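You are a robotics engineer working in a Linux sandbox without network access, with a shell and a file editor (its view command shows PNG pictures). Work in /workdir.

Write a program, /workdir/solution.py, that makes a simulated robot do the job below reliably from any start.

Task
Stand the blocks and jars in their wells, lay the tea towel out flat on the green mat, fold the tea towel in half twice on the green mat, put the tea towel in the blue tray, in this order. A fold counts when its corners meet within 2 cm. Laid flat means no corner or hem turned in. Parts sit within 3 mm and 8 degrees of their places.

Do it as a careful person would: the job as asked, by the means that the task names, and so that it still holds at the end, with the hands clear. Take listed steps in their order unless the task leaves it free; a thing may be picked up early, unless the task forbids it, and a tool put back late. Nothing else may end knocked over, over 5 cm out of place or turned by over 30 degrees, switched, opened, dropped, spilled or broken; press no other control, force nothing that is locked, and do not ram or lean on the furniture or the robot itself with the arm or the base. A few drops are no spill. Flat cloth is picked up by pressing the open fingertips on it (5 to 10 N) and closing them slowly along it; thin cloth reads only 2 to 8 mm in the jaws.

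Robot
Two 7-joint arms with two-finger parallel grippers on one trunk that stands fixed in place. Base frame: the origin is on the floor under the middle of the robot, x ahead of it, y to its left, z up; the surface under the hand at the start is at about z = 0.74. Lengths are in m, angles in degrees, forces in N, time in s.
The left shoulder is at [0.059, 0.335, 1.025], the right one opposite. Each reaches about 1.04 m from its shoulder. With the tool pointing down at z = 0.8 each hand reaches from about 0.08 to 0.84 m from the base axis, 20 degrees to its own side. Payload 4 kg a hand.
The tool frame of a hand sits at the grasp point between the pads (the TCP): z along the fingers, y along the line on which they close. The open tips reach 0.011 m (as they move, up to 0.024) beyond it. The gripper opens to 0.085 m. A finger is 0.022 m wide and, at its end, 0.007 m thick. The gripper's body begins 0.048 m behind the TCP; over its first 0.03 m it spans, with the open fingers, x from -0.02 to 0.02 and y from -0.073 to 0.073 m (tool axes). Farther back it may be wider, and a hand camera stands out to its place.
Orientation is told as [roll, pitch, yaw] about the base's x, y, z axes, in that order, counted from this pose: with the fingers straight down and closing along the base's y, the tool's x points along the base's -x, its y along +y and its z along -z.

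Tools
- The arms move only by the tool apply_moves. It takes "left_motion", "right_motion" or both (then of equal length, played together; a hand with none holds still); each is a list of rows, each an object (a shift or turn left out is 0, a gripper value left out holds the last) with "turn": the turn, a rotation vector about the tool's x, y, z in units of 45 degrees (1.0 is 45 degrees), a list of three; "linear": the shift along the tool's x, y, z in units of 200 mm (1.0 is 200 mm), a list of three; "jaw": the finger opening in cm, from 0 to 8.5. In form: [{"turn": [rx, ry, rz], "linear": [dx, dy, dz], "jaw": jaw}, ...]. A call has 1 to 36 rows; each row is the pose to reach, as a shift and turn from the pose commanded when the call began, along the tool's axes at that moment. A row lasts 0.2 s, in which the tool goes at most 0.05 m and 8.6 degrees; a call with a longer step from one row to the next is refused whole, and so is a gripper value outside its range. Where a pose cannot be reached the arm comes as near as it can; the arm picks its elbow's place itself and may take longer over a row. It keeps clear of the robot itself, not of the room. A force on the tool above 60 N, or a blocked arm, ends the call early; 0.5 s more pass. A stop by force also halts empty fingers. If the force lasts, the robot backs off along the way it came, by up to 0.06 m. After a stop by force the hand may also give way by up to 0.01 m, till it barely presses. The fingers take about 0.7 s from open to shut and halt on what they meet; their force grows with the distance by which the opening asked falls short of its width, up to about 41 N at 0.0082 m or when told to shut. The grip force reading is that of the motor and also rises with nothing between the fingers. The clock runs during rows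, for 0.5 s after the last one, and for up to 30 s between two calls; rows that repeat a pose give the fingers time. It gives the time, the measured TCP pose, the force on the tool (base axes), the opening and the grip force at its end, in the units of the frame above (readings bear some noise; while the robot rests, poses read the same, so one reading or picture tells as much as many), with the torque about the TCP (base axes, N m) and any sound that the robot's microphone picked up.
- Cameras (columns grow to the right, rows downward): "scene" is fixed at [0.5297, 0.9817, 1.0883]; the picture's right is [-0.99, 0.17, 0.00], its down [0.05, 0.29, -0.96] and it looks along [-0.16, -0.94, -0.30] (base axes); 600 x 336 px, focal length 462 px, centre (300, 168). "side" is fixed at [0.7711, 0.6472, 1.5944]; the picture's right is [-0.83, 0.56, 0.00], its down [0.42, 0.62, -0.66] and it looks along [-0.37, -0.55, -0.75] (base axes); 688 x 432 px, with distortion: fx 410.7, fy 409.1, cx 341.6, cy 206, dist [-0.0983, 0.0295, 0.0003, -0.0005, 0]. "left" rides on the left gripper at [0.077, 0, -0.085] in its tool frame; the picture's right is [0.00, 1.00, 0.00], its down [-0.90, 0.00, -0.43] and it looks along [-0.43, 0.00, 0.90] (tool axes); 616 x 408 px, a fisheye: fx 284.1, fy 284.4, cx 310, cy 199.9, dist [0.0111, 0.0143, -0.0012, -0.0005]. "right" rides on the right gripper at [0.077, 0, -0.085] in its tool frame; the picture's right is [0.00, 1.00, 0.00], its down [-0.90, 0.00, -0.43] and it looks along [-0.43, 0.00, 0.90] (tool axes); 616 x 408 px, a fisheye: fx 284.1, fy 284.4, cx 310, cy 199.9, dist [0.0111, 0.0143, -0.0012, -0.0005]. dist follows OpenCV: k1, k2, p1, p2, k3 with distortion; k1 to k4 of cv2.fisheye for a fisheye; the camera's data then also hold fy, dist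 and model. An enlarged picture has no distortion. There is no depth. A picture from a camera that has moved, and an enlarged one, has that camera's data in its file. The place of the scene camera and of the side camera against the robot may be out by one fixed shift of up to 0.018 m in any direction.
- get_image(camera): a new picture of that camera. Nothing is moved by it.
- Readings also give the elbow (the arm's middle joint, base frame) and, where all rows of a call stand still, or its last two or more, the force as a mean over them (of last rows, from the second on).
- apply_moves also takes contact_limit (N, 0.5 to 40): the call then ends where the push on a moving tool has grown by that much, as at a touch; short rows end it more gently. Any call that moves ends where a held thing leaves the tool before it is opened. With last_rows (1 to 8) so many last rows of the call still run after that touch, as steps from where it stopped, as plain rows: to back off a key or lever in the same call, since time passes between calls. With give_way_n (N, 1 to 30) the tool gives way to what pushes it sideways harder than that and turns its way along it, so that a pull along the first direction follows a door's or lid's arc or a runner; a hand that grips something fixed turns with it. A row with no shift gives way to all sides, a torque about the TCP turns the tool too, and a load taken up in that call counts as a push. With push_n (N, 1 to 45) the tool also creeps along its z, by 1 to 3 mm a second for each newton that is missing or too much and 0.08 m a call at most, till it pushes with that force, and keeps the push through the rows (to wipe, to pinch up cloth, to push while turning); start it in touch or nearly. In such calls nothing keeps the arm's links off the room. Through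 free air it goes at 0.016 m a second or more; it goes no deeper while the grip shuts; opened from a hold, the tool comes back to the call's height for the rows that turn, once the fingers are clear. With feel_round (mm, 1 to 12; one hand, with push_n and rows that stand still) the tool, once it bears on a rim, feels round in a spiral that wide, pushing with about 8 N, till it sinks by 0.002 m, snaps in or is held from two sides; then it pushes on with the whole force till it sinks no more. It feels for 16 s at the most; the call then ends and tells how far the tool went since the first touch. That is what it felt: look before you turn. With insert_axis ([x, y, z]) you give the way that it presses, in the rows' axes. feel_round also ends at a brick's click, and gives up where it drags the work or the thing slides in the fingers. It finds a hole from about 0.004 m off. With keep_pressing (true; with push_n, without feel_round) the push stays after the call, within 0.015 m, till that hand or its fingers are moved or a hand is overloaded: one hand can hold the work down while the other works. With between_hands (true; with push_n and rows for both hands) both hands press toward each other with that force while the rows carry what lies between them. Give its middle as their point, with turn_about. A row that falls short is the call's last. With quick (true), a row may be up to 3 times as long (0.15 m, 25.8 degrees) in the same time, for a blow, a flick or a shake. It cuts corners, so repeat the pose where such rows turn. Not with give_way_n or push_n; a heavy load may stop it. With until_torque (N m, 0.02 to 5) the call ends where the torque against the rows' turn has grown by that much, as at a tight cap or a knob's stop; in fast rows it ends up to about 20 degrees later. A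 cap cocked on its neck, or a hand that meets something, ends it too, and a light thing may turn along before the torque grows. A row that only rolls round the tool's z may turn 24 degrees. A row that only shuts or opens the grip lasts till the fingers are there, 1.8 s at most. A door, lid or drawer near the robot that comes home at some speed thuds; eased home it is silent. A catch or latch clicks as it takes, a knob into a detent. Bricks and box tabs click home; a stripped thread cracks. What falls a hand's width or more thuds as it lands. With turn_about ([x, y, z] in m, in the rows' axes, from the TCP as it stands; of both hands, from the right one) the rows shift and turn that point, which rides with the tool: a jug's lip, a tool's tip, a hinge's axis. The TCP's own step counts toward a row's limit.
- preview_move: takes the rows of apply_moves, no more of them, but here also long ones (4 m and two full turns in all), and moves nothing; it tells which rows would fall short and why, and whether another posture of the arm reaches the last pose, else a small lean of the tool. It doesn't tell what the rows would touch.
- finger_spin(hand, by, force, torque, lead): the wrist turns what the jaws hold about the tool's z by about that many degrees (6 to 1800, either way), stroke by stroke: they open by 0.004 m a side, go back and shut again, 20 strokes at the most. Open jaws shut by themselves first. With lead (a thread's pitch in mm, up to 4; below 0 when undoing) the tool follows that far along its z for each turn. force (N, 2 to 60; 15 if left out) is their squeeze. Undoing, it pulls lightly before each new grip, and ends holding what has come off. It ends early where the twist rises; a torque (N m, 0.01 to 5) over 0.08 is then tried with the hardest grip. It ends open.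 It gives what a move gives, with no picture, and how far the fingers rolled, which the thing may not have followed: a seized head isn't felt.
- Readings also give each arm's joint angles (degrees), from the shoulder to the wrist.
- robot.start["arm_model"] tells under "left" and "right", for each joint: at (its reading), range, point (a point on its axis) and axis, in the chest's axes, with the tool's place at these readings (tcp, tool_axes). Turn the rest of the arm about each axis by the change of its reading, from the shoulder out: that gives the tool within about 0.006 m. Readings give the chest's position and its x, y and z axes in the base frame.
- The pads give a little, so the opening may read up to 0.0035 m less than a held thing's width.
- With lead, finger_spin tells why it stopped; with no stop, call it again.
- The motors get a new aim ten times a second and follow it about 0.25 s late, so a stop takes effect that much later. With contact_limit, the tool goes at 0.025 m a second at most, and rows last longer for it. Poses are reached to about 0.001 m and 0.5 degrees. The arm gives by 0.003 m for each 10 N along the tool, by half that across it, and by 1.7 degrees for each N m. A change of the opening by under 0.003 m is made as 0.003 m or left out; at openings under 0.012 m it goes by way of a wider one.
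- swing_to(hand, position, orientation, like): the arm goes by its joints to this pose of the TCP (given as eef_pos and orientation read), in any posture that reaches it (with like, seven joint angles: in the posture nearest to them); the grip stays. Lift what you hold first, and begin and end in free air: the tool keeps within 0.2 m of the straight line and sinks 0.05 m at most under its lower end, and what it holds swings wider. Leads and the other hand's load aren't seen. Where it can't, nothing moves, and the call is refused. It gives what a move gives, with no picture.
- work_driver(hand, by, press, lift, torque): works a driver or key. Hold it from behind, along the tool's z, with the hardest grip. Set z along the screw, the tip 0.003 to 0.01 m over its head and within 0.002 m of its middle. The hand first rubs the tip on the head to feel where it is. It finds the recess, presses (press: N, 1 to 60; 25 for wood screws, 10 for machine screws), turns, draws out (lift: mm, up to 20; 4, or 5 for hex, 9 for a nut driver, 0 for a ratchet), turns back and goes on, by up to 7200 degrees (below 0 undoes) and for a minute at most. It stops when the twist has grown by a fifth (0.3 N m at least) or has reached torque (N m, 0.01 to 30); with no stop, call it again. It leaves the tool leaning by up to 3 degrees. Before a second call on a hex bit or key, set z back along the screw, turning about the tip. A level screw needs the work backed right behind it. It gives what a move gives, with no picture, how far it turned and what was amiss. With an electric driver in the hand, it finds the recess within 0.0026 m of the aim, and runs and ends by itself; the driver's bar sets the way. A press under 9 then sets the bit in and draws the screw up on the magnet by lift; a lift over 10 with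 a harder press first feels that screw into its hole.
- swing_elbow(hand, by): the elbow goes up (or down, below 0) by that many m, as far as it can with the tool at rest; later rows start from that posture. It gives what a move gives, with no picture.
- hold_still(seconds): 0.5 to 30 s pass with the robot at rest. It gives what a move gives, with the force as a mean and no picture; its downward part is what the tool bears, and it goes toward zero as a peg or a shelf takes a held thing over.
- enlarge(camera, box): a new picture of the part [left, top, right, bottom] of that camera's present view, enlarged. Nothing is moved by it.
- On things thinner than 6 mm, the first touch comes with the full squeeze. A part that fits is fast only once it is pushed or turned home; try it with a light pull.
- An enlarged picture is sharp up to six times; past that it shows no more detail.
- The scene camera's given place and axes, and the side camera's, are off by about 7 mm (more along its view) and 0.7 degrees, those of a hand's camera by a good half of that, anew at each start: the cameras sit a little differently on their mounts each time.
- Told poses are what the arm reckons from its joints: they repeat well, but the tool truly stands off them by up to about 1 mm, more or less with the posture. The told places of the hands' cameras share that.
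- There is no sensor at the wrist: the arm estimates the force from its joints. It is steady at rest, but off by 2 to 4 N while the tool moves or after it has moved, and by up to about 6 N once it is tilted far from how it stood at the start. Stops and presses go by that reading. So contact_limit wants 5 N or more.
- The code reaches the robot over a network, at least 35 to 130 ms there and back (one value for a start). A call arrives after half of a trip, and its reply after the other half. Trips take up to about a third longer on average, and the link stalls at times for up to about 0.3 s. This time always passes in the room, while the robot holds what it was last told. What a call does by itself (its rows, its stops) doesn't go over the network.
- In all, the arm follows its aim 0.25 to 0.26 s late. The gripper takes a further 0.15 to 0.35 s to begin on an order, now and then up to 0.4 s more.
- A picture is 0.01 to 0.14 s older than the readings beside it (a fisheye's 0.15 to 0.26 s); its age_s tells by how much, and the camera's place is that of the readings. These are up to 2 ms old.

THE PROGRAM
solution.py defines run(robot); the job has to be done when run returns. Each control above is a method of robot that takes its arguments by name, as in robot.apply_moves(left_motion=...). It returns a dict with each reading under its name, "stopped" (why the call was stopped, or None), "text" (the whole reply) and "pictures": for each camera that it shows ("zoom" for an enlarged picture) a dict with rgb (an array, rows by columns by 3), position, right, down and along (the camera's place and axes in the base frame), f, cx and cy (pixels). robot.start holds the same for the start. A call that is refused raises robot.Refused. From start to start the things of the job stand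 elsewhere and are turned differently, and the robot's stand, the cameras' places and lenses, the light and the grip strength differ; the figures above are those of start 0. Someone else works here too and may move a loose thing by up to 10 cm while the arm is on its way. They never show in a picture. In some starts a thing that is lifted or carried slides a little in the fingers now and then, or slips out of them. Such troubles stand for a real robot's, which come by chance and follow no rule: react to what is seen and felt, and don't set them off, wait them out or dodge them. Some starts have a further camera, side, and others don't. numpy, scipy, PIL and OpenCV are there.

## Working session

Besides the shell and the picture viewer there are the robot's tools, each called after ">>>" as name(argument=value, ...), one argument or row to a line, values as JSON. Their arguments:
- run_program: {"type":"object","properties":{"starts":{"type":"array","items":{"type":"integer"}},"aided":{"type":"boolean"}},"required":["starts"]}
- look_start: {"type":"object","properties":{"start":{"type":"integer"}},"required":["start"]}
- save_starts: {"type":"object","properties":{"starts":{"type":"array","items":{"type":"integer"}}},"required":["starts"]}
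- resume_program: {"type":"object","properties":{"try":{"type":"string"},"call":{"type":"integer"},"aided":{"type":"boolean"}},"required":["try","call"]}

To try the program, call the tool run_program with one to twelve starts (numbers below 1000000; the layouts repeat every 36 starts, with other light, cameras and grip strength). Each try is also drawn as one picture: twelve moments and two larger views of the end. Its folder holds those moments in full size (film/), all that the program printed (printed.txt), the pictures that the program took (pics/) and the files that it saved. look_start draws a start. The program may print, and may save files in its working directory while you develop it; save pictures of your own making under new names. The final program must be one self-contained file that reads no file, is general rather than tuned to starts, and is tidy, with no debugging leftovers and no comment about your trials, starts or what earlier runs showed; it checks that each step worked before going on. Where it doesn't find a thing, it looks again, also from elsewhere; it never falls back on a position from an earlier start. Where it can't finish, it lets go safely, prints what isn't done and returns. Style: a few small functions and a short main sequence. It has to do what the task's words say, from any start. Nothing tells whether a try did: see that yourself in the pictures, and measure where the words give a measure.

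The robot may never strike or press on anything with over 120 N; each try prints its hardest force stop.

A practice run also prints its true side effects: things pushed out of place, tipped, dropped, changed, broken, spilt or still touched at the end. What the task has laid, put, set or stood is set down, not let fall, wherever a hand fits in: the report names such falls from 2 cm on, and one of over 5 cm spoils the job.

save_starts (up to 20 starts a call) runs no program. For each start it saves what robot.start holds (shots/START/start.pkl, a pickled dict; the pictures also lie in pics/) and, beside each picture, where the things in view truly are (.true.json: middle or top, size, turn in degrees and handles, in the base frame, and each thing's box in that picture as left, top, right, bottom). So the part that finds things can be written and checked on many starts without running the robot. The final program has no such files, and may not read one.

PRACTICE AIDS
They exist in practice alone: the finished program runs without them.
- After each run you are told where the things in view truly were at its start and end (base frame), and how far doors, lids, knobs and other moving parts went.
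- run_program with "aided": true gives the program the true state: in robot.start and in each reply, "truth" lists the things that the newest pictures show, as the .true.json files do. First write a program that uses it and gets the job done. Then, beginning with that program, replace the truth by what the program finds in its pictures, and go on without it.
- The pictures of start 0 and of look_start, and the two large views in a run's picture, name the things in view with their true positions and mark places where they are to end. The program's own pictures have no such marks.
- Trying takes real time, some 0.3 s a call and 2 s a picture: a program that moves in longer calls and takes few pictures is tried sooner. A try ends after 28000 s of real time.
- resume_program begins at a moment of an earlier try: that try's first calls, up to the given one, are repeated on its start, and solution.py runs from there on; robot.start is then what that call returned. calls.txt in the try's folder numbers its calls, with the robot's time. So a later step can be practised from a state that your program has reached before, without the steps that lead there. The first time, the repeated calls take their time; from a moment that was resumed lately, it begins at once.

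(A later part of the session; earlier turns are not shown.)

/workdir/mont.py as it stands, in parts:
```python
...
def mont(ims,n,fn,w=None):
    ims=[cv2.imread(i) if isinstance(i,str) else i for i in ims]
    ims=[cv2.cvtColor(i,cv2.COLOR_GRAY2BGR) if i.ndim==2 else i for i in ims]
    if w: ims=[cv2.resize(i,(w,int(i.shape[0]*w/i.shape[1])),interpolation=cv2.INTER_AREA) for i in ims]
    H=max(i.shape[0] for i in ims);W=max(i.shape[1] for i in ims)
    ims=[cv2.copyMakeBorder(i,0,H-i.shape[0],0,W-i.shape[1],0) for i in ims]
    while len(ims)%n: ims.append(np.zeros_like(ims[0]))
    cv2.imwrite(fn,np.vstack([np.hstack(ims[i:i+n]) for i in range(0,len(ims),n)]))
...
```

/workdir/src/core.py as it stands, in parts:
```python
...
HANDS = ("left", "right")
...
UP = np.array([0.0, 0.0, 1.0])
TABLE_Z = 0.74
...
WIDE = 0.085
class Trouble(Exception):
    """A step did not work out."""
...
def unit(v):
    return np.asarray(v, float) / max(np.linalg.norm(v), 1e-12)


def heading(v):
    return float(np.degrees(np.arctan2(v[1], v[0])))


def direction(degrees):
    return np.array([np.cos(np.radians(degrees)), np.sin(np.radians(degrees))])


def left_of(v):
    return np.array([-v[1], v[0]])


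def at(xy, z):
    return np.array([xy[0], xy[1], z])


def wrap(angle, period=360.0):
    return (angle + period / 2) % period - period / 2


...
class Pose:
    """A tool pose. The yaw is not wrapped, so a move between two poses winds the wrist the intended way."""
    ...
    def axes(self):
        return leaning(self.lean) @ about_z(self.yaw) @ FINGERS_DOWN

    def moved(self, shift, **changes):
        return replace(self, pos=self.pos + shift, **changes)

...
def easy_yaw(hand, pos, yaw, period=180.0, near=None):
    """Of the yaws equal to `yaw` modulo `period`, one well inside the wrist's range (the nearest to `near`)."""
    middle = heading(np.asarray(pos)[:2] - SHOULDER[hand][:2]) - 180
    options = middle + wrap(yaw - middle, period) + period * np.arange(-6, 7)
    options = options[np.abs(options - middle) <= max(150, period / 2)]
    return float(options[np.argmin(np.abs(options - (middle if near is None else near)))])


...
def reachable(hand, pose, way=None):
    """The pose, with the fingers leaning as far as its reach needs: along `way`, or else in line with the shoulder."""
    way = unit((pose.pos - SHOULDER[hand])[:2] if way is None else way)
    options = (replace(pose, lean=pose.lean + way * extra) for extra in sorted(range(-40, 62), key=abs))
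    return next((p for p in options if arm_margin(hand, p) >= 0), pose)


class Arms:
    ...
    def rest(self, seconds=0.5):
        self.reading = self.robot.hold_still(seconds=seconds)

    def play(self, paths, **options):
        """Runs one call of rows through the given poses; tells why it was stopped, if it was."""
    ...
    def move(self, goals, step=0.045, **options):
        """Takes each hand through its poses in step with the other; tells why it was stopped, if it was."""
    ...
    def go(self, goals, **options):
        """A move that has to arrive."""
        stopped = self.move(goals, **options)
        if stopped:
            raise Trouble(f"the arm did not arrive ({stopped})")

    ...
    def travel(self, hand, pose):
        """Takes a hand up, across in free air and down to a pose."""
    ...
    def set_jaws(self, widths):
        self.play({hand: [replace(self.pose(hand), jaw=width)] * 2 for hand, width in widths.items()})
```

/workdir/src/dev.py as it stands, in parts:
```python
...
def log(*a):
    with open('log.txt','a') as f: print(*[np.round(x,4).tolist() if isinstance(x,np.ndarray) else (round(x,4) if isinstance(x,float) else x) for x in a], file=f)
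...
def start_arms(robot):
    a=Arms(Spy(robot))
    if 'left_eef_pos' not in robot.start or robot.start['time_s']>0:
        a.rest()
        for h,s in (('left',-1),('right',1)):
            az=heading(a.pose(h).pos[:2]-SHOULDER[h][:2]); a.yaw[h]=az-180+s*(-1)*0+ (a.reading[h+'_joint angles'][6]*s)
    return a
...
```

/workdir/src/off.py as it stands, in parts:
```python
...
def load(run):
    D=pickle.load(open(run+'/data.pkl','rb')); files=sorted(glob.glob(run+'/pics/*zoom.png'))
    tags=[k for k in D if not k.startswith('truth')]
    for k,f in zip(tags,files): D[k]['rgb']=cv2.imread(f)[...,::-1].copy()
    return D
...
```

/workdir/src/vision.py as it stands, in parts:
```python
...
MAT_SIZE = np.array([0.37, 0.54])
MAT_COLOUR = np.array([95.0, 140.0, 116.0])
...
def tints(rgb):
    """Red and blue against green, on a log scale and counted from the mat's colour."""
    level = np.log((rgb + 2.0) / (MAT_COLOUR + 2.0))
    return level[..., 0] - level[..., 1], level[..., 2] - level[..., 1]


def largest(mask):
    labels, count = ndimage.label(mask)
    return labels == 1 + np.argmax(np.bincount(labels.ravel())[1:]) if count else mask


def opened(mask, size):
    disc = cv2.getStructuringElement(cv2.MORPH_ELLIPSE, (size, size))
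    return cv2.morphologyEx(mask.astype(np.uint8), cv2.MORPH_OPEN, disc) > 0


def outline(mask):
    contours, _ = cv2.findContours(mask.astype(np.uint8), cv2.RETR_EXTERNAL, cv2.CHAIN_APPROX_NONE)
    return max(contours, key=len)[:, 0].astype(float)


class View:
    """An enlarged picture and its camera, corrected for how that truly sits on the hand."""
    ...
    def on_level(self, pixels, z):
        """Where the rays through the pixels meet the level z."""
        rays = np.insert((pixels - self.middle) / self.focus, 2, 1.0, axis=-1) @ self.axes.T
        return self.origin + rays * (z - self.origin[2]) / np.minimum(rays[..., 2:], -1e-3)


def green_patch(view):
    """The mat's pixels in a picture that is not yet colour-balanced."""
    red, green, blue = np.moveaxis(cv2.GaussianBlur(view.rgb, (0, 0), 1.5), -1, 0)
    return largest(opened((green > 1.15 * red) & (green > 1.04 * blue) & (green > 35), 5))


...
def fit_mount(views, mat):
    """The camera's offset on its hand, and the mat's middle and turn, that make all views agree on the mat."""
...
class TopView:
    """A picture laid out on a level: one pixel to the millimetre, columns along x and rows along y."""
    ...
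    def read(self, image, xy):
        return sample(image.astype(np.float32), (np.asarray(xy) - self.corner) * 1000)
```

View /workdir/v/m.png

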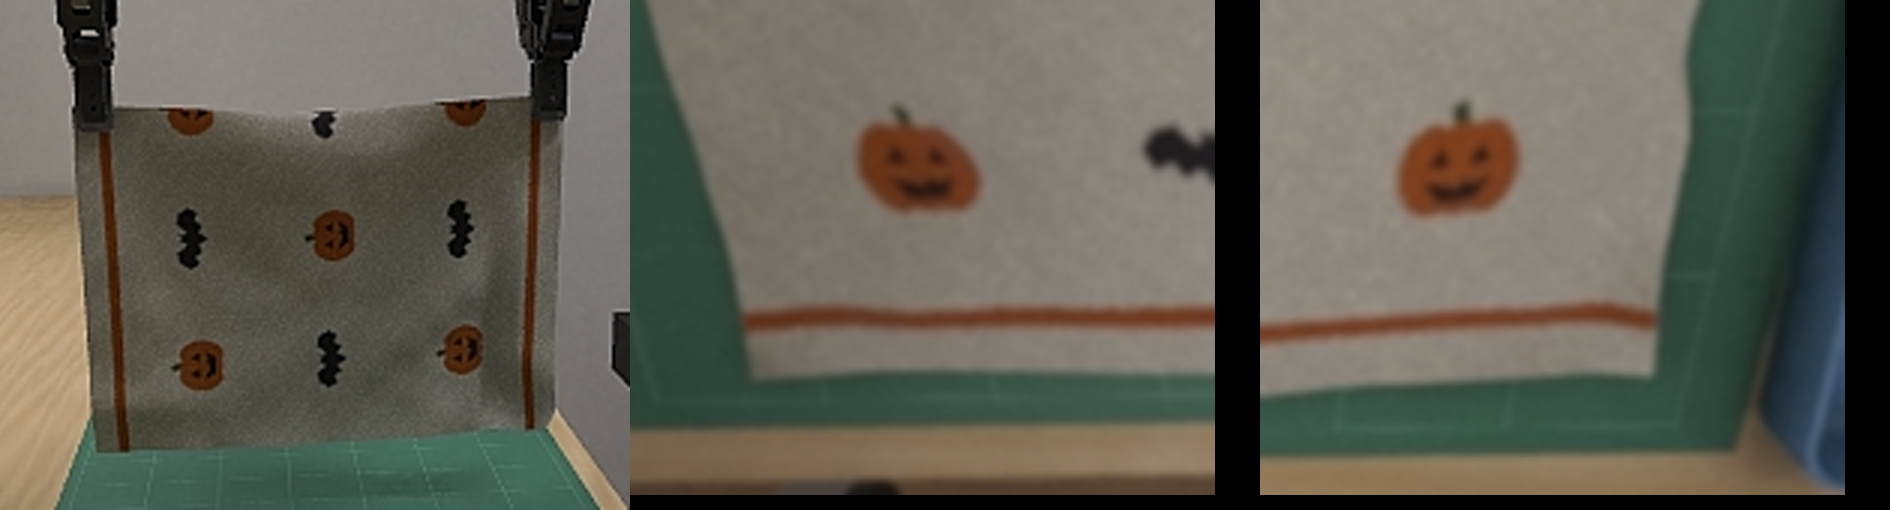

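```bash
cd /workdir; cat >> src/vision.py <<'E'


@dataclass
class Mat:
    middle: np.ndarray
    turn: float = 0.0

    @property
    def ahead(self):
        return direction(self.turn)

    @property
    def left(self):
        return direction(self.turn + 90)

    def place(self, ahead=0.0, left=0.0):
        return self.middle + ahead * self.ahead + left * self.left

    def local(self, xy):
        return (xy - self.middle) @ np.column_stack([self.ahead, self.left])


class Eye:
    """The camera on the left hand."""

    def __init__(self, arms):
        self.arms, self.mount, self.gain = arms, np.zeros(6), np.ones(3)
        self.lens, tool = arms.robot.start["pictures"]["left"], arms.pose("left")
        self.place = tool.axes.T @ (self.lens["position"] - tool.pos)
        self.axes = tool.axes.T @ np.column_stack([self.lens[key] for key in ("right", "down", "along")])

    def picture(self, target, half_angle):
        """An enlarged view round a point, from where the hand is."""
        tool = self.arms.pose("left")
        ray = self.axes.T @ (tool.axes.T @ (target - tool.pos) - self.place)
        pixel = [self.lens["cx"], self.lens["cy"]] + self.lens["f"] * np.arccos(unit(ray)[2]) * unit(ray[:2])
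        size, reach = np.array(self.lens["rgb"].shape[1::-1]), self.lens["f"] * np.radians(half_angle)
        box = [*np.clip(pixel - reach, 0, size - 40), *np.clip(pixel + reach, 40, size)]
        picture = self.arms.robot.enlarge(camera="left", box=[int(side) for side in box])["pictures"]["zoom"]
        return View(picture, self.mount, self.gain)

    def look(self, target, yaw, distance, half_angle, slant=12.0):
        """Brings the camera to that distance from a point, `slant` degrees off the vertical, and takes a view."""
        lens = target + distance * at(-direction(yaw) * np.sin(np.radians(slant)), np.cos(np.radians(slant)))
        pose = Pose(lens, easy_yaw("left", lens, yaw, 360), jaw=WIDE)
        self.arms.travel("left", reachable("left", pose.moved(-pose.axes @ self.place)))
        return self.picture(target, half_angle)

    def find_mat(self):
        spots = [np.array(xy) for xy in ((0.5, 0.1), (0.45, 0.4), (0.45, -0.15))]
        for _ in range(6):
            view = self.look(at(spots.pop(0), TABLE_Z), -180, 0.42, 42)
            patch = green_patch(view)
            if patch.sum() > 2000:
                rim = view.on_level(outline(patch), TABLE_Z)[:, :2]
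                middle, size, angle = cv2.minAreaRect(np.float32(rim * 1000))
                if np.abs(np.sort(size) / 1000 - MAT_SIZE).max() < 0.04:
                    self.gain = MAT_COLOUR / np.median(view.rgb[patch], axis=0)
                    return Mat(np.array(middle) / 1000, wrap(angle, 90))
                spots.insert(0, np.array(middle) / 1000)
            if not spots:
                break
        raise Trouble("the green mat was not found")

    def calibrate(self):
        """Finds the mat, and from several views of it how the camera truly sits."""
        mat = self.find_mat()
        stations = ((0, 0, -180, 0.40), (0, -0.08, -270, 0.36), (0.13, 0.22, -270, 0.25), (0.13, 0.22, -180, 0.25),
                    (0.13, 0.22, -90, 0.25), (0, 0.08, -90, 0.36), (0.05, 0.1, 0, 0.38))
        views = [self.look(at(mat.place(ahead, left), TABLE_Z), yaw, distance, 38, 18)
                 for ahead, left, yaw, distance in stations]
        self.mount, found, error = fit_mount(views, [*mat.middle, mat.turn])
        log('CAL', np.degrees(self.mount[:3]), self.mount[3:], found, error, self.gain)
        return Mat(found[:2], found[2])
E
cat > src/towel.py <<'E'


# ---------------------------------------------------------------- seeing the towel

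TOWEL_LONG, TOWEL_SHORT = 0.46, 0.32
STRIPE_INSET = 0.019


@dataclass
class Tip:
    """A point of the towel's outline. At a true corner `hem` runs along the striped hem and `side` down the other."""
    place: np.ndarray
    hem: np.ndarray
    side: np.ndarray
    likeness: float

    @property
    def is_corner(self):
        return self.likeness > 0.75


class Towel:
    """The towel as seen from above."""

    def __init__(self, view, mat):
        self.top = top = TopView(view, mat.middle, (0.60, 0.80))
        rgb = cv2.GaussianBlur(top.rgb, (0, 0), 0.8)
        red, blue = tints(rgb)
        local = mat.local(top.xy)
        on_table = (local[..., 0] > -MAT_SIZE[0] / 2 - 0.02) & (local[..., 1] < MAT_SIZE[1] / 2 + 0.005)
        self.orange = (red > 0.75) & (blue < -0.1) & on_table
        pale = (red > 0.22) & (blue > 0) & (rgb[..., 1] > 10) & on_table
        self.mask = ndimage.binary_fill_holes(largest(opened(~opened(~(pale | self.orange), 5), 5)))
        self.area = self.mask.sum() * 1e-6
        if self.area < 0.008:
            raise Trouble("the towel is not in view")
        self.orange &= self.mask
        self.dark = self.mask & (rgb[..., 1] < 0.5 * np.median(rgb[self.mask, 1]))
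        self.rim = top.place(outline(self.mask))
        self.middle = top.xy[self.mask].mean(0)
        self.tips = list(self.find_tips())
        self.corners = [tip for tip in self.tips if tip.is_corner]

    def find_tips(self):
        run = np.concatenate([[0], np.cumsum(np.linalg.norm(np.diff(self.rim, axis=0), axis=1))])
        rim = np.column_stack([np.interp(np.arange(0, run[-1], 0.001), run, self.rim[:, k]) for k in (0, 1)])
        rim = ndimage.gaussian_filter1d(rim, 1.0, axis=0, mode="wrap")
        on, back = (np.roll(rim, -steps, axis=0) - rim for steps in (22, -22))
        angle = np.degrees(np.arctan2(on[:, 1] * back[:, 0] - on[:, 0] * back[:, 1], (on * back).sum(1))) % 360
        for i in np.flatnonzero((angle == ndimage.minimum_filter1d(angle, 35, mode="wrap")) & (angle < 125)):
            sides = [unit(rim[(i + 30 * way) % len(rim)] - rim[(i + 6 * way) % len(rim)]) for way in (1, -1)]
            options = [Tip(rim[i], hem, side, self.corner_likeness(rim[i], hem, side))
                       for hem, side in (sides, sides[::-1])]
            yield max(options, key=lambda tip: tip.likeness)

    def corner_likeness(self, place, hem, side):
        """Near 1 for a right angle with the stripe in its place along `hem`, more if the corner's pumpkin shows."""
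        def orange(along, inward):
            return self.top.read(self.orange, place + along[:, None, None] * hem + inward[:, None] * side)
        along = np.linspace(0.005, 0.035, 11)
        stripe = orange(along, STRIPE_INSET + np.linspace(-0.004, 0.004, 9)).max(1).mean()
        stray = orange(along, np.array([0.006, 0.033])).mean()
        pumpkin = orange(np.linspace(0.05, 0.075, 6), np.linspace(0.06, 0.085, 6)).mean()
        return stripe - stray - 2 * max(abs(hem @ side) - 0.25, 0) + 0.3 * min(pumpkin, 0.5)

    def motifs(self):
        """The middles of the printed pumpkins and bats."""
        labels, _ = ndimage.label(opened(ndimage.binary_fill_holes(self.orange | self.dark), 3))
        spots = [self.top.xy[box][labels[box] == i + 1] for i, box in enumerate(ndimage.find_objects(labels))]
        return np.array([spot.mean(0) for spot in spots if len(spot) > 120 and np.ptp(spot, axis=0).max() < 0.05])

    def edge(self, start, way):
        """Where the cloth ends, going from a point on it."""
        line = start + np.arange(0, 0.5, 0.0005)[:, None] * way
        return line[np.argmax(self.top.read(self.mask, line) < 0.5)]

    def long_hems(self):
        """Pairs of tips that look like the two ends of a striped hem, the most convincing first."""
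        found = []
        for corner in self.corners:
            for tip in self.tips:
                chord = tip.place - corner.place
                if not 0.33 < np.linalg.norm(chord) < TOWEL_LONG + 0.035 or unit(chord) @ corner.hem < 0.88:
                    continue
                inward = left_of(unit(chord)) * np.sign(left_of(chord) @ corner.side)
                band = np.linspace(corner.place, tip.place, 40)[:, None] + np.linspace(-0.02, 0.05, 36)[:, None] * inward
                stripe = self.top.read(self.orange, band).max(1).mean()
                if not (tip.is_corner and tip.hem @ unit(chord) < -0.8 and tip.side @ inward > 0):
                    tip = Tip(tip.place, -unit(chord), inward, 0.0)
                found.append((stripe + 0.5 * tip.is_corner + 3 * min(np.linalg.norm(chord), 0.45), corner, tip))
        return [pair for _, *pair in sorted(found, key=lambda entry: -entry[0])]

    def true_hems(self):
        return [(a, b) for a, b in self.long_hems() if b.is_corner and a.place[1] > b.place[1]]

    def is_open(self):
        """All four corners and the whole print show, and no hem is turned in."""
        hems = self.true_hems()
        if len(hems) != 2 or len(self.corners) != 4 or len(self.motifs()) != 15:
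            return False
        width = min(np.linalg.norm(a.place - b.place) for a, b in zip(*hems))
        length = min(np.linalg.norm(a.place - b.place) for a, b in hems)
        return self.area > 0.94 * TOWEL_LONG * TOWEL_SHORT and width > TOWEL_SHORT - 0.025 and length > 0.40


# ---------------------------------------------------------------- handling the towel

PARKED = {"left": Pose(np.array([0.40, 0.55, 0.97]), -180.0), "right": Pose(np.array([0.40, -0.40, 0.97]), -180.0)}
TOUCH_Z = 0.762
PINCH = 0.05


@dataclass
class Pinch:
    """Fingers set down `width` apart about `middle`; while they close along `way` the hand shifts by `shift`."""
    middle: np.ndarray
    way: np.ndarray
    yaw: float = -180.0
    shift: float = 0.0
    width: float = PINCH


def corner_pinch(tip):
    return Pinch(tip.place + (PINCH / 2 + 0.006) * tip.hem + 0.011 * tip.side, tip.hem, shift=PINCH / 2)


def tip_pinch(place, inward):
    return Pinch(place + (PINCH / 2 + 0.006) * inward, inward, shift=PINCH / 2)


class TowelWork:
    def __init__(self, arms, eye, mat):
        self.arms, self.eye, self.mat = arms, eye, mat

    def park(self, hand):
        if np.linalg.norm(self.arms.pose(hand).pos - PARKED[hand].pos) > 0.02:
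            self.arms.travel(hand, PARKED[hand])

    def survey(self):
        self.park("right")
        towel = Towel(self.eye.look(at(self.mat.middle, TABLE_Z), self.mat.turn - 180, 0.40, 38, 11), self.mat)
        dbg_towel(self, towel)
        return towel

    def touch_down(self, pinches):
        """Sets the fingertips on the cloth."""
        poses = {}
        for hand, pinch in pinches.items():
            yaw = easy_yaw(hand, pinch.middle, heading(pinch.way) + 90, near=pinch.yaw)
            pose = Pose(at(pinch.middle, TOUCH_Z + 0.004 * (pinch.width < 0.04)), yaw, jaw=pinch.width)
            pose = reachable(hand, pose, left_of(pinch.way))
            poses[hand] = pose.moved(-0.02 * at(pose.axes[:2, 2], 0) + 0.0001 * np.linalg.norm(pose.lean) * UP)
        for hand in sorted(poses, key=lambda hand: hand != "left"):
            self.arms.travel(hand, reachable(hand, poses[hand].moved(0.06 * UP)))
        self.arms.go({hand: pose.moved(0.01 * UP) for hand, pose in poses.items()})
        self.arms.move(poses, step=0.005)

    def work_fingers(self, pinches, shares, push):
        """Closes or spreads the fingertips along the cloth; a share is the opening as a part of the pinch's width."""
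        paths = {}
        for hand, pinch in pinches.items():
            here = self.arms.pose(hand)
            paths[hand] = [here.moved(at(pinch.way, 0) * pinch.shift * (shares[0] - share), jaw=pinch.width * share)
                           for share in shares]
        self.arms.play(paths, push_n=push)

    def pinch(self, pinches):
        self.touch_down(pinches)
        self.work_fingers(pinches, (1, 1, 0.66, 0.33, 0), 7)
        self.check_hold(pinches)

    def check_hold(self, hands):
        for hand in hands:
            if self.arms.width(hand) < 0.0009:
                raise Trouble(f"the {hand} hand has no cloth")

    def rise(self, height, hands=HANDS):
        self.arms.go({hand: reachable(hand, self.arms.pose(hand).moved(height * UP)) for hand in hands}, step=0.035)

    def release(self, hands=HANDS):
        self.arms.set_jaws({hand: 0.035 for hand in hands})
        self.rise(0.06, hands)

    def carry(self, middles, line, span=None, step=0.03, **options):
        """Takes both hands through the given middle points, `span` apart along `line` (from right to left)."""
        poses = {hand: self.arms.pose(hand) for hand in HANDS}
        between = poses["left"].pos - poses["right"].pos
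        half, turned = at(line, 0) * (span or np.linalg.norm(between)) / 2, wrap(heading(line) - heading(between))
        paths = {hand: [reachable(hand, Pose(middle + side * half, poses[hand].yaw + turned)) for middle in middles]
                 for hand, side in (("left", 1), ("right", -1))}
        self.arms.go(paths, step=step, **options)
        self.check_hold(HANDS)

    def drape(self, end, way, line, hang, lead, span=None):
        """Lets what hangs from both hands trail onto the table, the hands going along `way` to `end`."""
        top = TOUCH_Z + hang + 0.03
        self.carry([at(end - way * (hang + lead), top)], line, span)
        self.arms.rest()
        dbg_truth(self, 'hang')
        self.carry([at(end - way * (hang + lead - 0.09), top - 0.05), at(end - way * 0.035, TOUCH_Z + 0.028),
                    at(end, TOUCH_Z + 0.007)], line, span, step=0.02)

    def pull_out(self, towel):
        """Hangs the heap from a corner, takes the opposite corner too and lays it down spread between them."""
        tip = max(towel.tips, key=lambda tip: tip.likeness - 0.5 * tip.place[1])
        self.park("left")
        self.pinch({"right": corner_pinch(tip) if tip.is_corner else tip_pinch(tip.place, unit(tip.hem + tip.side))})
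        ahead = min(0.5 - self.mat.middle[0], 0.04) * 0.6
        yaw = easy_yaw("right", self.mat.middle, heading(self.mat.left) + 90, near=self.arms.pose("right").yaw)
        stations = ((0.02, 1.00), (0.08, 1.30), (-0.02, 1.22), (-0.21, 0.96))
        self.rise(0.1, ["right"])
        self.arms.go({"right": [reachable("right", Pose(at(self.mat.place(ahead, left), z), yaw)) for left, z in stations]},
                     step=0.035)
        self.check_hold(["right"])
        towel = Towel(self.eye.look(at(self.mat.place(ahead, 0.12), TABLE_Z), self.mat.turn - 180, 0.30, 30), self.mat)
        dbg_towel(self, towel)
        tail = towel.rim[np.argmax(np.linalg.norm(towel.rim - self.arms.pose("right").pos[:2], axis=1))]
        nearby = towel.mask & (np.linalg.norm(towel.top.xy - tail, axis=2) < 0.06)
        self.pinch({"left": tip_pinch(tail, unit(towel.top.xy[nearby].mean(0) - tail))})
        way = self.mat.ahead * (1 if self.mat.middle[0] > 0.5 else -1)
        end = self.mat.middle + 0.13 * way
        self.rise(0.12, ["left"])
        self.arms.go({hand: reachable(hand, Pose(at(self.mat.place(0, left), 1.05), easy_yaw(
            hand, self.mat.middle, heading(self.mat.left) + 90, near=self.arms.pose(hand).yaw)))
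            for hand, left in (("left", 0.19), ("right", -0.19))}, step=0.035)
        self.drape(end, way, self.mat.left, 0.27, 0.03, 0.45)
        self.release()

    def lay_by_hem(self, ends):
        """Lifts the towel by the ends of a long hem and lays it out on the mat, that hem leading."""
        ends = dict(zip(HANDS, sorted(ends, key=lambda tip: -tip.place @ self.mat.left)))
        pinches = {hand: corner_pinch(tip) for hand, tip in ends.items()}
        between = ends["left"].place - ends["right"].place
        way = self.mat.ahead * np.sign(left_of(between) @ (ends["left"].side + ends["right"].side))
        self.pinch(pinches)
        self.rise(0.08)
        self.drape(self.mat.middle + way * (TOWEL_SHORT / 2 - 0.011), way, self.mat.left, 0.29, 0.04, 0.335)
        inward = {"left": -self.mat.left, "right": self.mat.left}
        self.work_fingers({hand: replace(pinches[hand], way=inward[hand]) for hand in HANDS}, (0, 0.33, 0.66, 1), 4)
        self.rise(0.06)

    def smooth(self, ends):
        """Strokes a hem outward at both ends, which draws its ripples out."""
        ends = dict(zip(HANDS, sorted(ends, key=lambda tip: -tip.place @ self.mat.left)))
        strokes = {hand: Pinch(tip.place + 0.04 * tip.hem + 0.013 * tip.side, tip.hem, shift=0.045, width=0.0)
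                   for hand, tip in ends.items()}
        self.touch_down(strokes)
        self.work_fingers(strokes, (0, 0, *np.linspace(0.125, 1, 8)), 4)
        self.rise(0.06)

    def flatten(self):
        for _ in range(8):
            towel = self.survey()
            if towel.is_open():
                break
            try:
                hems = towel.long_hems()
                if hems and towel.area > 0.06:
                    self.lay_by_hem(hems[0])
                else:
                    self.pull_out(towel)
            except Trouble as e:
                log('TROUBLE', e)
                raise
        for hem in towel.true_hems():
            if np.linalg.norm(hem[0].place - hem[1].place) < TOWEL_LONG - 0.01:
                self.smooth(hem)
        return self.survey()
E
cat >> src/dev.py <<'E'
def dbg_truth(w, tag=''):
    if 'truth' not in w.arms.robot.start: return
    o=w.arms.robot.get_image(camera='side' if 'side' in w.arms.robot.start['pictures'] else 'scene')
    for t in o.get('truth',[]):
        if t['name']=='tea towel': log('TOWEL',tag,str((np.array(t['own_corners'])*1000).round().astype(int).tolist()).replace(', ',' '),t['lies_open'],t['top_z'])
def draw_towel(t):
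    im=np.clip(t.top.rgb,0,255).astype(np.uint8)[...,::-1].copy(); px=lambda p: tuple(((p-t.top.corner)*1000).round().astype(int).tolist())
    cv2.polylines(im,[((t.rim-t.top.corner)*1000).round().astype(np.int32)],True,(255,0,255),1)
    for k in t.tips:
        cv2.circle(im,px(k.place),6,(0,0,255) if k.is_corner else (255,0,0),2); cv2.line(im,px(k.place),px(k.place+0.03*k.hem),(0,255,255),1)
    for a,b in t.long_hems()[:1]: cv2.line(im,px(a.place),px(b.place),(255,255,0),1)
    return im.transpose(1,0,2)[::-1,::-1][60:-60,50:-80].copy()
def dbg_towel(w,t):
    n=w.arms.robot.n; cv2.imwrite('t%03d.jpg'%n,draw_towel(t))
    log('SEE',n,'area %.2f'%(t.area/TOWEL_LONG/TOWEL_SHORT),'tips',[round(float(k.likeness),2) for k in t.tips],'motifs',len(t.motifs()),'open',t.is_open())
    for x in w.arms.robot.last.get('truth',[]):
        if x['name']=='tea towel': log('TOWEL',str((np.array(x['own_corners'])*1000).round().astype(int).tolist()).replace(', ',' '),x['lies_open'],x['top_z'])
E
cat > /tmp/t.py <<'E'
for f in ('core','vision','towel','dev','off'): exec(open(f'src/{f}.py').read())
ims=[]
def do(v,m,c0=None):
    t=Towel(v,Mat(np.array(m[:2]))); im=draw_towel(t); 
    tip=max(t.tips,key=lambda tip: tip.likeness-0.5*tip.place[1])
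    print([round(float(k.likeness),2) for k in t.tips],round(t.area/0.1472,2),len(t.motifs()),t.is_open(), None if c0 is None else (tip.place-c0[:2]).round(3))
    if c0 is not None:
        c=(t.middle-t.top.corner)*1000; r,cc=int(600-c[0]-60),int(800-c[1]-50); im=im[max(r-150,0):r+150,max(cc-170,0):cc+170]
    ims.append(im)
for r in RUNS[:9]:
    D=load(r); T={t['name']:t for t in D['truth']}; C=pickle.load(open(r+'/cal.pkl','rb'))
    do(View(D['L2'],*C['L']),T['green mat']['top'],np.array(T['tea towel']['own_corners'][0]))
C=pickle.load(open('runs/013_start0/cal.pkl','rb'))
for f in ('runs/009_start0/pics/085_zoom.png','runs/007_start0/pics/059_zoom.png','runs/011_start0/pics/113_zoom.png'): do(View(pic(f),*C['R']),(0.503,0.07))
mont(ims,4,'v/m.png',400)
E
python3 /tmp/t.py
```

```text
[1.0, 0.23, 1.0, 0.07, -0.02, 0.63] 0.24 6 False [0.001 0.001]
[1.0, -0.1, 1.11, 0.09, 0.15, -0.05] 0.25 6 False [0.    0.002]
[0.55, -0.21, 0.1, 1.09, 0.04, 0.1, 0.08] 0.23 5 False [-0.077  0.267]
[1.0, -0.38, 1.09, 0.08, 0.18, 0.03] 0.25 7 False [ 0.002 -0.001]
[1.0, 1.0, 0.0, 0.14] 0.25 4 False [0.001 0.002]
[0.97, 0.06, -0.22, 0.93, 0.05, 0.0, 0.03] 0.22 5 False [0.002 0.001]
[0.0, -0.11, 1.0, -0.35, 0.0, 0.3, 0.27] 0.24 6 False [-0.147  0.234]
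[1.0, 0.12, -0.07, 1.0, 0.01, -0.27, 0.09] 0.23 8 False [ 0.    -0.001]
[1.0, 0.02, 1.0, 0.04, -0.64, -0.21, 0.17] 0.23 8 False [-0.001  0.002]
[1.15, 1.11, 0.93, 0.95] 0.96 18 False None
[-1.02, 0.76, 1.15, 1.15] 0.78 11 False None
[0.87, 0.51, 1.15, 1.0] 0.53 9 False None
```

View /workdir/v/m.png

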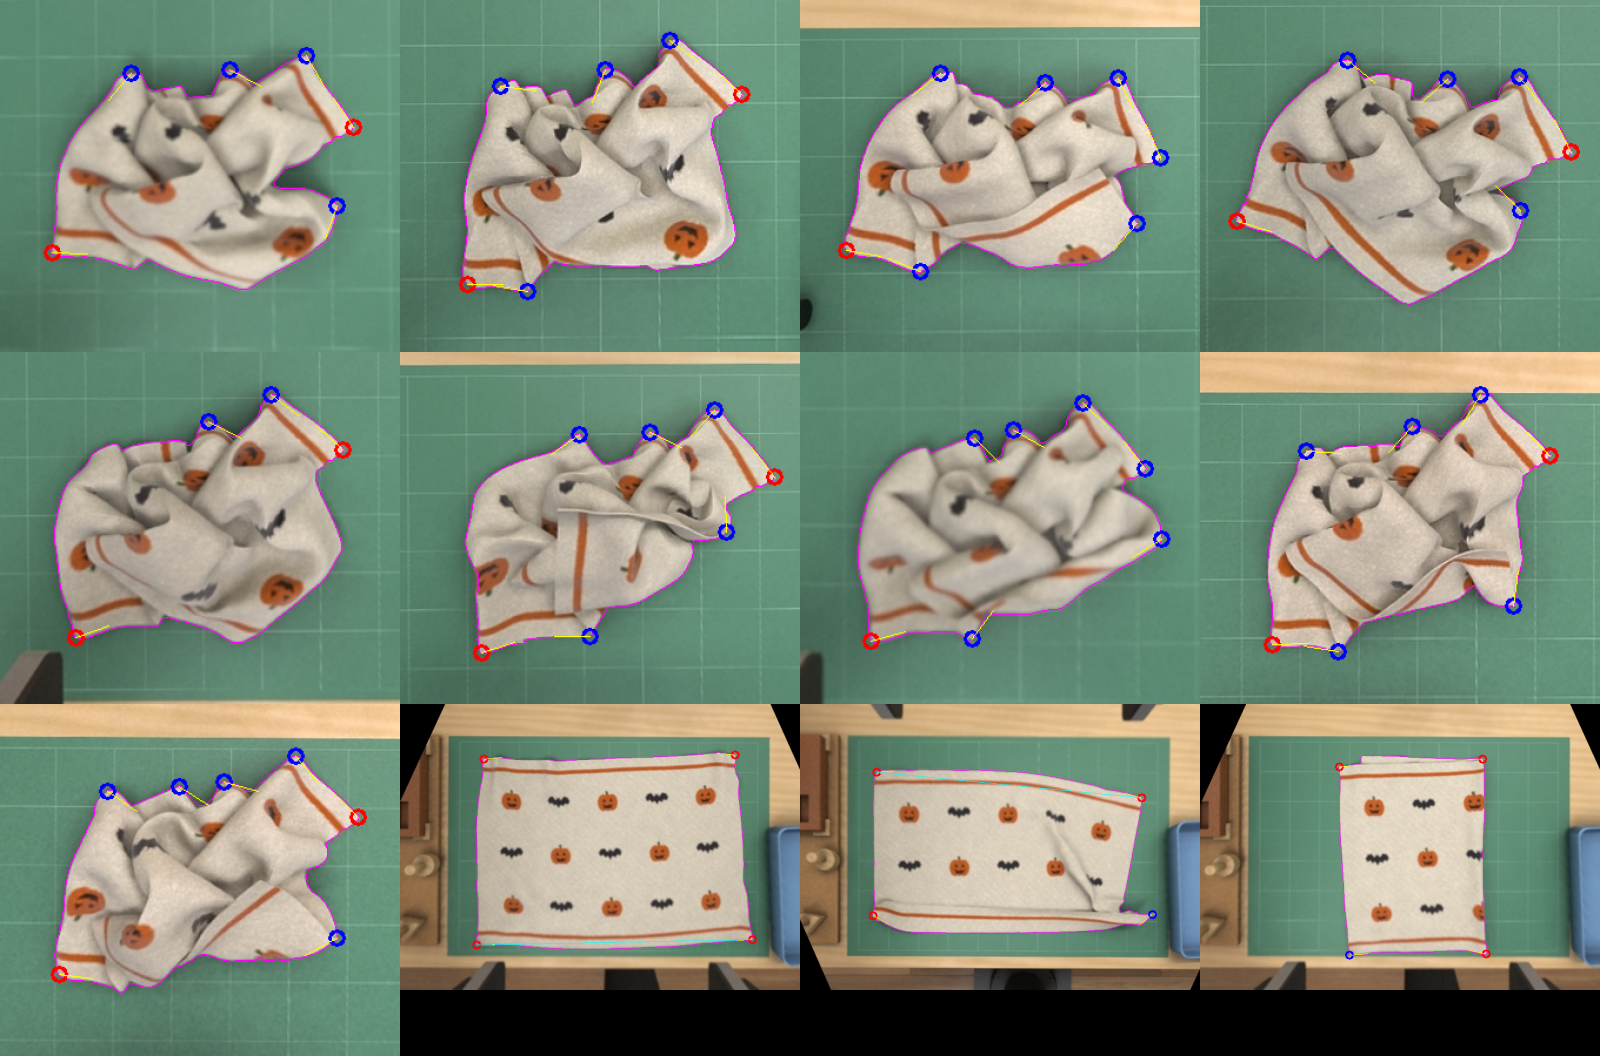

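```bash
cd /workdir; python3 - <<'E'
s=open('src/towel.py').read()
old=s[s.index("        labels, _ = ndimage.label(opened(ndimage.binary_fill"):s.index("    def edge(self")]
new='''        labels, _ = ndimage.label(ndimage.binary_fill_holes(self.orange | self.dark))
        spots = [self.top.xy[box][labels[box] == i + 1] for i, box in enumerate(ndimage.find_objects(labels))]
        return np.array([spot.mean(0) for spot in spots if len(spot) > 120 and np.ptp(spot, axis=0).max() < 0.05
                         and np.linalg.eigvalsh(np.cov(spot.T))[0] > 0.0026 ** 2])

    def frame(self):
        """The middle of the smallest rectangle round the towel and the direction of its side nearest to y."""
        middle, _, angle = cv2.minAreaRect(np.float32(self.rim * 1000))
        return np.array(middle) / 1000, direction(wrap(angle, 90) + 90)

'''
s=s.replace(old,new)
s+='''
    def fold_across(self, towel):
        """Pinches both long hems at their middles, lifts the towel so that it hangs double and lays it down."""
        middle, lengthwise = towel.frame()
        motifs = towel.motifs()
        column = motifs[np.argsort(np.abs((motifs - middle) @ lengthwise))[:3]]
        near, centre, far = column[np.argsort(column @ self.mat.ahead)]
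        pinches = {}
        for hand, motif in (("left", far), ("right", near)):
            outward = unit(motif - centre)
            pinches[hand] = Pinch(towel.edge(motif, outward) - 0.015 * outward, left_of(unit(far - near)))
        log('fold1 aims',pinches['left'].middle,pinches['right'].middle)
        self.pinch(pinches)
        self.rise(0.25)
        way = self.mat.left * (1 if self.mat.middle[1] < 0.1 else -1)
        halfway = self.mat.place(-0.005, np.clip(0.05 - self.mat.middle[1], -0.01, 0.04))
        self.drape(halfway + 0.15 * way, way, self.mat.ahead, 0.21, 0.09)
        self.release()

    def fold_again(self, towel):
        middle, line = towel.frame()
        across = left_of(line)
        pinches = {}
        for hand, outward, yaw in (("left", line, -90), ("right", -line, -270)):
            spot = towel.edge(middle, outward) - 0.018 * outward
            pinches[hand] = Pinch((towel.edge(spot, across) + towel.edge(spot, -across)) / 2, across, yaw, width=0.055)
        log('fold2 aims',pinches['left'].middle,pinches['right'].middle,towel.motifs())
        self.pinch(pinches)
        self.rise(0.17)
        end = self.mat.place(-0.11, np.clip(-self.mat.middle[1], -0.05, 0.05))
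        self.drape(end, -self.mat.ahead, self.mat.left, 0.14, 0.09)
        self.release()

    def find_tray(self):
        self.park("right")
        spot = self.mat.place(-0.05, -0.33)
        for _ in range(4):
            top = TopView(self.eye.look(at(spot, 0.77), -90, 0.36, 38, 25), spot, (0.7, 0.7), 0.77)
            red, blue = tints(cv2.GaussianBlur(top.rgb, (0, 0), 1.0))
            patch = largest(opened((blue > 0.27) & (red < 0.25) & (top.rgb[..., 2] > 50), 5))
            if patch.sum() < 3000:
                spot = spot - 0.12 * self.mat.left
                continue
            middle, size, angle = cv2.minAreaRect(np.float32(top.place(outline(patch)) * 1000))
            spot = np.array(middle) / 1000
            log('TRAY',spot,size,angle)
            if min(size) > 195 and max(size) > 260:
                return spot, direction(wrap(angle + 90 * (size[1] > size[0]) - 90, 180) + 90)
        raise Trouble("the blue tray was not found")

    def into_tray(self):
        tray, line = self.find_tray()
        towel = self.survey()
        middle, along = towel.frame()
        inward = -left_of(along)
        pinches = {}
        for hand, outward, yaw in (("left", along, -90), ("right", -along, -270)):
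            spot = towel.edge(towel.edge(middle, outward) - 0.02 * outward, -inward)
            pinches[hand] = Pinch(spot + VAR['inset'] * inward, inward, yaw, width=0.05)
        self.pinch(pinches)
        dbg_truth(self,'tray pinch')
        self.rise(0.17)
        way = left_of(line)
        self.drape(tray + 0.055 * way, way, line, 0.125, 0.09)
        dbg_truth(self,'tray laid')
        self.work_fingers(pinches, (0, 0.33, 0.66, 1), 4)
        self.rise(0.08)
        self.park("right")
        self.eye.look(at(tray, TABLE_Z), -90, 0.33, 30, 25)
        dbg_truth(self,'end')
'''
open('src/towel.py','w').write(s)
E
cat > src/e4.py <<'E'
START=int(os.getcwd().split('start')[-1]); VAR={'inset':0.029 if START%2 else 0.017}
def run(robot):
    arms=start_arms(robot); eye=Eye(arms); arms.travel('right',PARKED['right']); mat=eye.calibrate()
    w=TowelWork(arms,eye,mat)
    try:
        t=w.flatten(); log('== FLAT'); w.fold_across(t); t=w.survey(); log('== FOLD1'); w.fold_again(t); w.survey(); log('== FOLD2'); w.into_tray()
    except Exception as e:
        import traceback; log(traceback.format_exc()[-600:])
E
cat src/core.py src/vision.py src/towel.py src/dev.py src/e4.py > solution.py; cat > tl.sh <<'E'
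#!/bin/bash
# towel logs of run number $1
cd /workdir; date
for R in runs/$1_*; do echo "--- $R"; grep -v "^#" $R/log.txt | grep -v "${2:-ZZZ}" | cut -c1-200; grep "short\|REFUSED\|force" $R/log.txt | sed 's/F\[[^]]*\]//g' | cut -c1-330; done
E
chmod +x tl.sh
```

```text
(no output)
```

>>> run_program(
  starts=[0,1,2,21],
  aided=true,
)

```text
start 0: the program ran to its end; ended at 164 s after 69 calls; force stops 0; side effects: tea towel is still touched; picture: runs/017_start0/film.png
truly, at the start (base frame, m): round printing block middle [0.477, 0.361, 0.769], turned 76.0 degrees; square printing block middle [0.401, 0.518, 0.769], turned 77.0 degrees; oblong printing block middle [0.473, 0.445, 0.769], turned -82.0 degrees; three-sided printing block middle [0.382, 0.391, 0.769], turned -40.0 degrees; six-sided printing block middle [0.463, 0.507, 0.769], turned -78.0 degrees; ink jar middle [0.418, 0.445, 0.77], turned -90.0 degrees; ink jar middle [0.371, 0.456, 0.77], turned -80.0 degrees; tea towel middle [0.538, 0.082, 0.761], its own corners [[0.566, -0.049, 0.741], [0.603, 0.098, 0.741], [0.464, 0.17, 0.741], [0.493, 0.039, 0.741]], 24% lying open; green mat top [0.503, 0.07, 0.74], turned -90.0 degrees; linen tray top [0.437, -0.334, 0.744], turned -88.0 degrees; printing set board middle [0.513, 0.445, 0.748], turned -90.0 degrees; printing block holder middle [0.598, 0.445, 0.758], turned -90.0 degrees
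truly, at the end (base frame, m): round printing block middle [0.477, 0.361, 0.769], turned 76.0 degrees; square printing block middle [0.401, 0.518, 0.769], turned 77.0 degrees; oblong printing block middle [0.473, 0.445, 0.769], turned -82.0 degrees; three-sided printing block middle [0.382, 0.391, 0.769], turned -40.0 degrees; six-sided printing block middle [0.463, 0.507, 0.769], turned -78.0 degrees; ink jar middle [0.418, 0.445, 0.77], turned -90.0 degrees; ink jar middle [0.371, 0.456, 0.77], turned -80.0 degrees; tea towel middle [0.326, 0.093, 0.966], its own corners [[0.319, -0.149, 1.02], [0.335, 0.091, 0.755], [0.285, 0.317, 0.891], [0.32, 0.08, 0.921]], 16% lying open; green mat top [0.503, 0.07, 0.74], turned -90.0 degrees; linen tray top [0.437, -0.334, 0.744], turned -88.0 degrees; blue tray middle [0.437, -0.334, 0.755], turned -88.0 degrees; printing set board middle [0.513, 0.445, 0.748], turned -90.0 degrees

start 1: the program ran to its end; ended at 251 s after 120 calls; force stops 0; side effects: linen tray was pushed out of place; tea towel is still touched; picture: runs/017_start1/film.png
truly, at the start (base frame, m): round printing block middle [0.368, 0.435, 0.769], turned -90.0 degrees; square printing block middle [0.224, 0.579, 0.764], turned 111.0 degrees; oblong printing block middle [0.315, 0.454, 0.769], turned -106.0 degrees; three-sided printing block middle [0.251, 0.422, 0.769], turned 173.0 degrees; six-sided printing block middle [0.335, 0.606, 0.764], turned -56.0 degrees; ink jar middle [0.349, 0.543, 0.77], turned -133.0 degrees; ink jar middle [0.272, 0.51, 0.77], turned 5.0 degrees; tea towel middle [0.428, 0.127, 0.759], its own corners [[0.486, -0.002, 0.741], [0.491, 0.15, 0.742], [0.338, 0.188, 0.741], [0.368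, 0.06, 0.745]], 25% lying open; green mat top [0.403, 0.12, 0.74], turned -90.0 degrees; linen tray top [0.331, -0.222, 0.744], turned -93.0 degrees; printing block holder middle [0.498, 0.495, 0.758], turned -90.0 degrees; printing set board middle [0.413, 0.495, 0.748], turned -90.0 degrees; blue tray middle [0.331, -0.222, 0.755], turned -93.0 degrees
truly, at the end (base frame, m): round printing block middle [0.368, 0.435, 0.769], turned -90.0 degrees; square printing block middle [0.224, 0.579, 0.764], turned 111.0 degrees; oblong printing block middle [0.315, 0.454, 0.769], turned -106.0 degrees; three-sided printing block middle [0.251, 0.422, 0.769], turned 173.0 degrees; six-sided printing block middle [0.335, 0.606, 0.764], turned -56.0 degrees; ink jar middle [0.349, 0.543, 0.77], turned -133.0 degrees; ink jar middle [0.272, 0.51, 0.77], turned 5.0 degrees; tea towel middle [0.188, 0.107, 0.953], its own corners [[0.215, -0.017, 1.043], [0.224, 0.268, 1.041], [0.156, 0.32, 0.82], [0.171, -0.096, 0.81]], 21% lying open; green mat top [0.403, 0.12, 0.74], turned -90.0 degrees; linen tray top [0.349, -0.168, 0.744], turned -97.0 degrees; blue tray middle [0.349, -0.168, 0.755], turned -97.0 degrees

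start 2: the program ran to its end; ended at 90 s after 32 calls; force stops 0; side effects: tea towel is still touched; picture: runs/017_start2/film.png
truly, at the start (base frame, m): round printing block middle [0.525, 0.304, 0.769], turned 104.0 degrees; square printing block middle [0.399, 0.502, 0.766], turned -121.0 degrees; oblong printing block middle [0.523, 0.395, 0.769], turned -82.0 degrees; three-sided printing block middle [0.452, 0.338, 0.769], turned 39.0 degrees; six-sided printing block middle [0.492, 0.505, 0.765], turned -72.0 degrees; ink jar middle [0.546, 0.44, 0.77], turned -177.0 degrees; ink jar middle [0.415, 0.395, 0.77], turned -90.0 degrees; tea towel middle [0.536, 0.034, 0.762], its own corners [[0.577, -0.088, 0.741], [0.58, 0.077, 0.741], [0.445, 0.108, 0.741], [0.5, -0.067, 0.741]], 23% lying open; green mat top [0.553, 0.02, 0.74], turned -90.0 degrees; linen tray top [0.486, -0.36, 0.744], turned -94.0 degrees; printing set board middle [0.563, 0.395, 0.748], turned -90.0 degrees; printing block holder middle [0.648, 0.395, 0.758], turned -90.0 degrees; blue tray middle [0.486, -0.36, 0.755], turned -94.0 degrees
truly, at the end (base frame, m): round printing block middle [0.525, 0.304, 0.769], turned 104.0 degrees; square printing block middle [0.399, 0.502, 0.766], turned -121.0 degrees; oblong printing block middle [0.523, 0.395, 0.769], turned -82.0 degrees; three-sided printing block middle [0.452, 0.338, 0.769], turned 39.0 degrees; six-sided printing block middle [0.492, 0.505, 0.765], turned -72.0 degrees; ink jar middle [0.546, 0.44, 0.77], turned -177.0 degrees; ink jar middle [0.415, 0.395, 0.77], turned -90.0 degrees; tea towel middle [0.525, -0.136, 0.789], its own corners [[0.478, -0.019, 0.741], [0.558, -0.188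, 0.741], [0.527, -0.189, 0.941], [0.483, -0.005, 0.751]], 18% lying open; green mat top [0.553, 0.02, 0.74], turned -90.0 degrees; linen tray top [0.486, -0.36, 0.744], turned -94.0 degrees; blue tray middle [0.486, -0.36, 0.755], turned -94.0 degrees; printing set board middle [0.563, 0.395, 0.748], turned -90.0 degrees; printing block holder middle [0.648, 0.395, 0.758], turned -90.0 degrees

start 21: the program ran to its end; ended at 74 s after 26 calls; force stops 0; side effects: none; picture: runs/017_start21/film.png
truly, at the start (base frame, m): round printing block middle [0.568, 0.485, 0.769], turned -90.0 degrees; square printing block middle [0.512, 0.585, 0.769], turned 87.0 degrees; oblong printing block middle [0.573, 0.545, 0.769], turned -82.0 degrees; three-sided printing block middle [0.461, 0.44, 0.767], turned -54.0 degrees; six-sided printing block middle [0.575, 0.593, 0.769], turned 27.0 degrees; ink jar middle [0.495, 0.661, 0.752], turned -2.0 degrees; ink jar middle [0.45, 0.551, 0.77], turned 56.0 degrees; tea towel middle [0.679, 0.187, 0.76], its own corners [[0.734, 0.057, 0.741], [0.743, 0.19, 0.742], [0.584, 0.252, 0.741], [0.664, 0.104, 0.785]], 23% lying open; green mat top [0.603, 0.17, 0.74], turned -90.0 degrees; linen tray top [0.533, -0.201, 0.744], turned -90.0 degrees; printing set board middle [0.613, 0.545, 0.748], turned -90.0 degrees; printing block holder middle [0.698, 0.545, 0.758], turned -90.0 degrees; blue tray middle [0.533, -0.201, 0.755], turned -90.0 degrees
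truly, at the end (base frame, m): round printing block middle [0.568, 0.485, 0.769], turned -90.0 degrees; square printing block middle [0.512, 0.585, 0.769], turned 87.0 degrees; oblong printing block middle [0.573, 0.545, 0.769], turned -82.0 degrees; three-sided printing block middle [0.461, 0.44, 0.767], turned -54.0 degrees; six-sided printing block middle [0.575, 0.593, 0.769], turned 27.0 degrees; ink jar middle [0.495, 0.661, 0.752], turned -2.0 degrees; ink jar middle [0.45, 0.551, 0.77], turned 56.0 degrees; tea towel middle [0.679, 0.187, 0.76], its own corners [[0.734, 0.057, 0.741], [0.743, 0.19, 0.742], [0.584, 0.252, 0.741], [0.664, 0.104, 0.785]], 23% lying open; green mat top [0.603, 0.17, 0.74], turned -90.0 degrees; linen tray top [0.533, -0.201, 0.744], turned -90.0 degrees; printing set board middle [0.613, 0.545, 0.748], turned -90.0 degrees; printing block holder middle [0.698, 0.545, 0.758], turned -90.0 degrees; blue tray middle [0.533, -0.201, 0.755], turned -90.0 degrees
```

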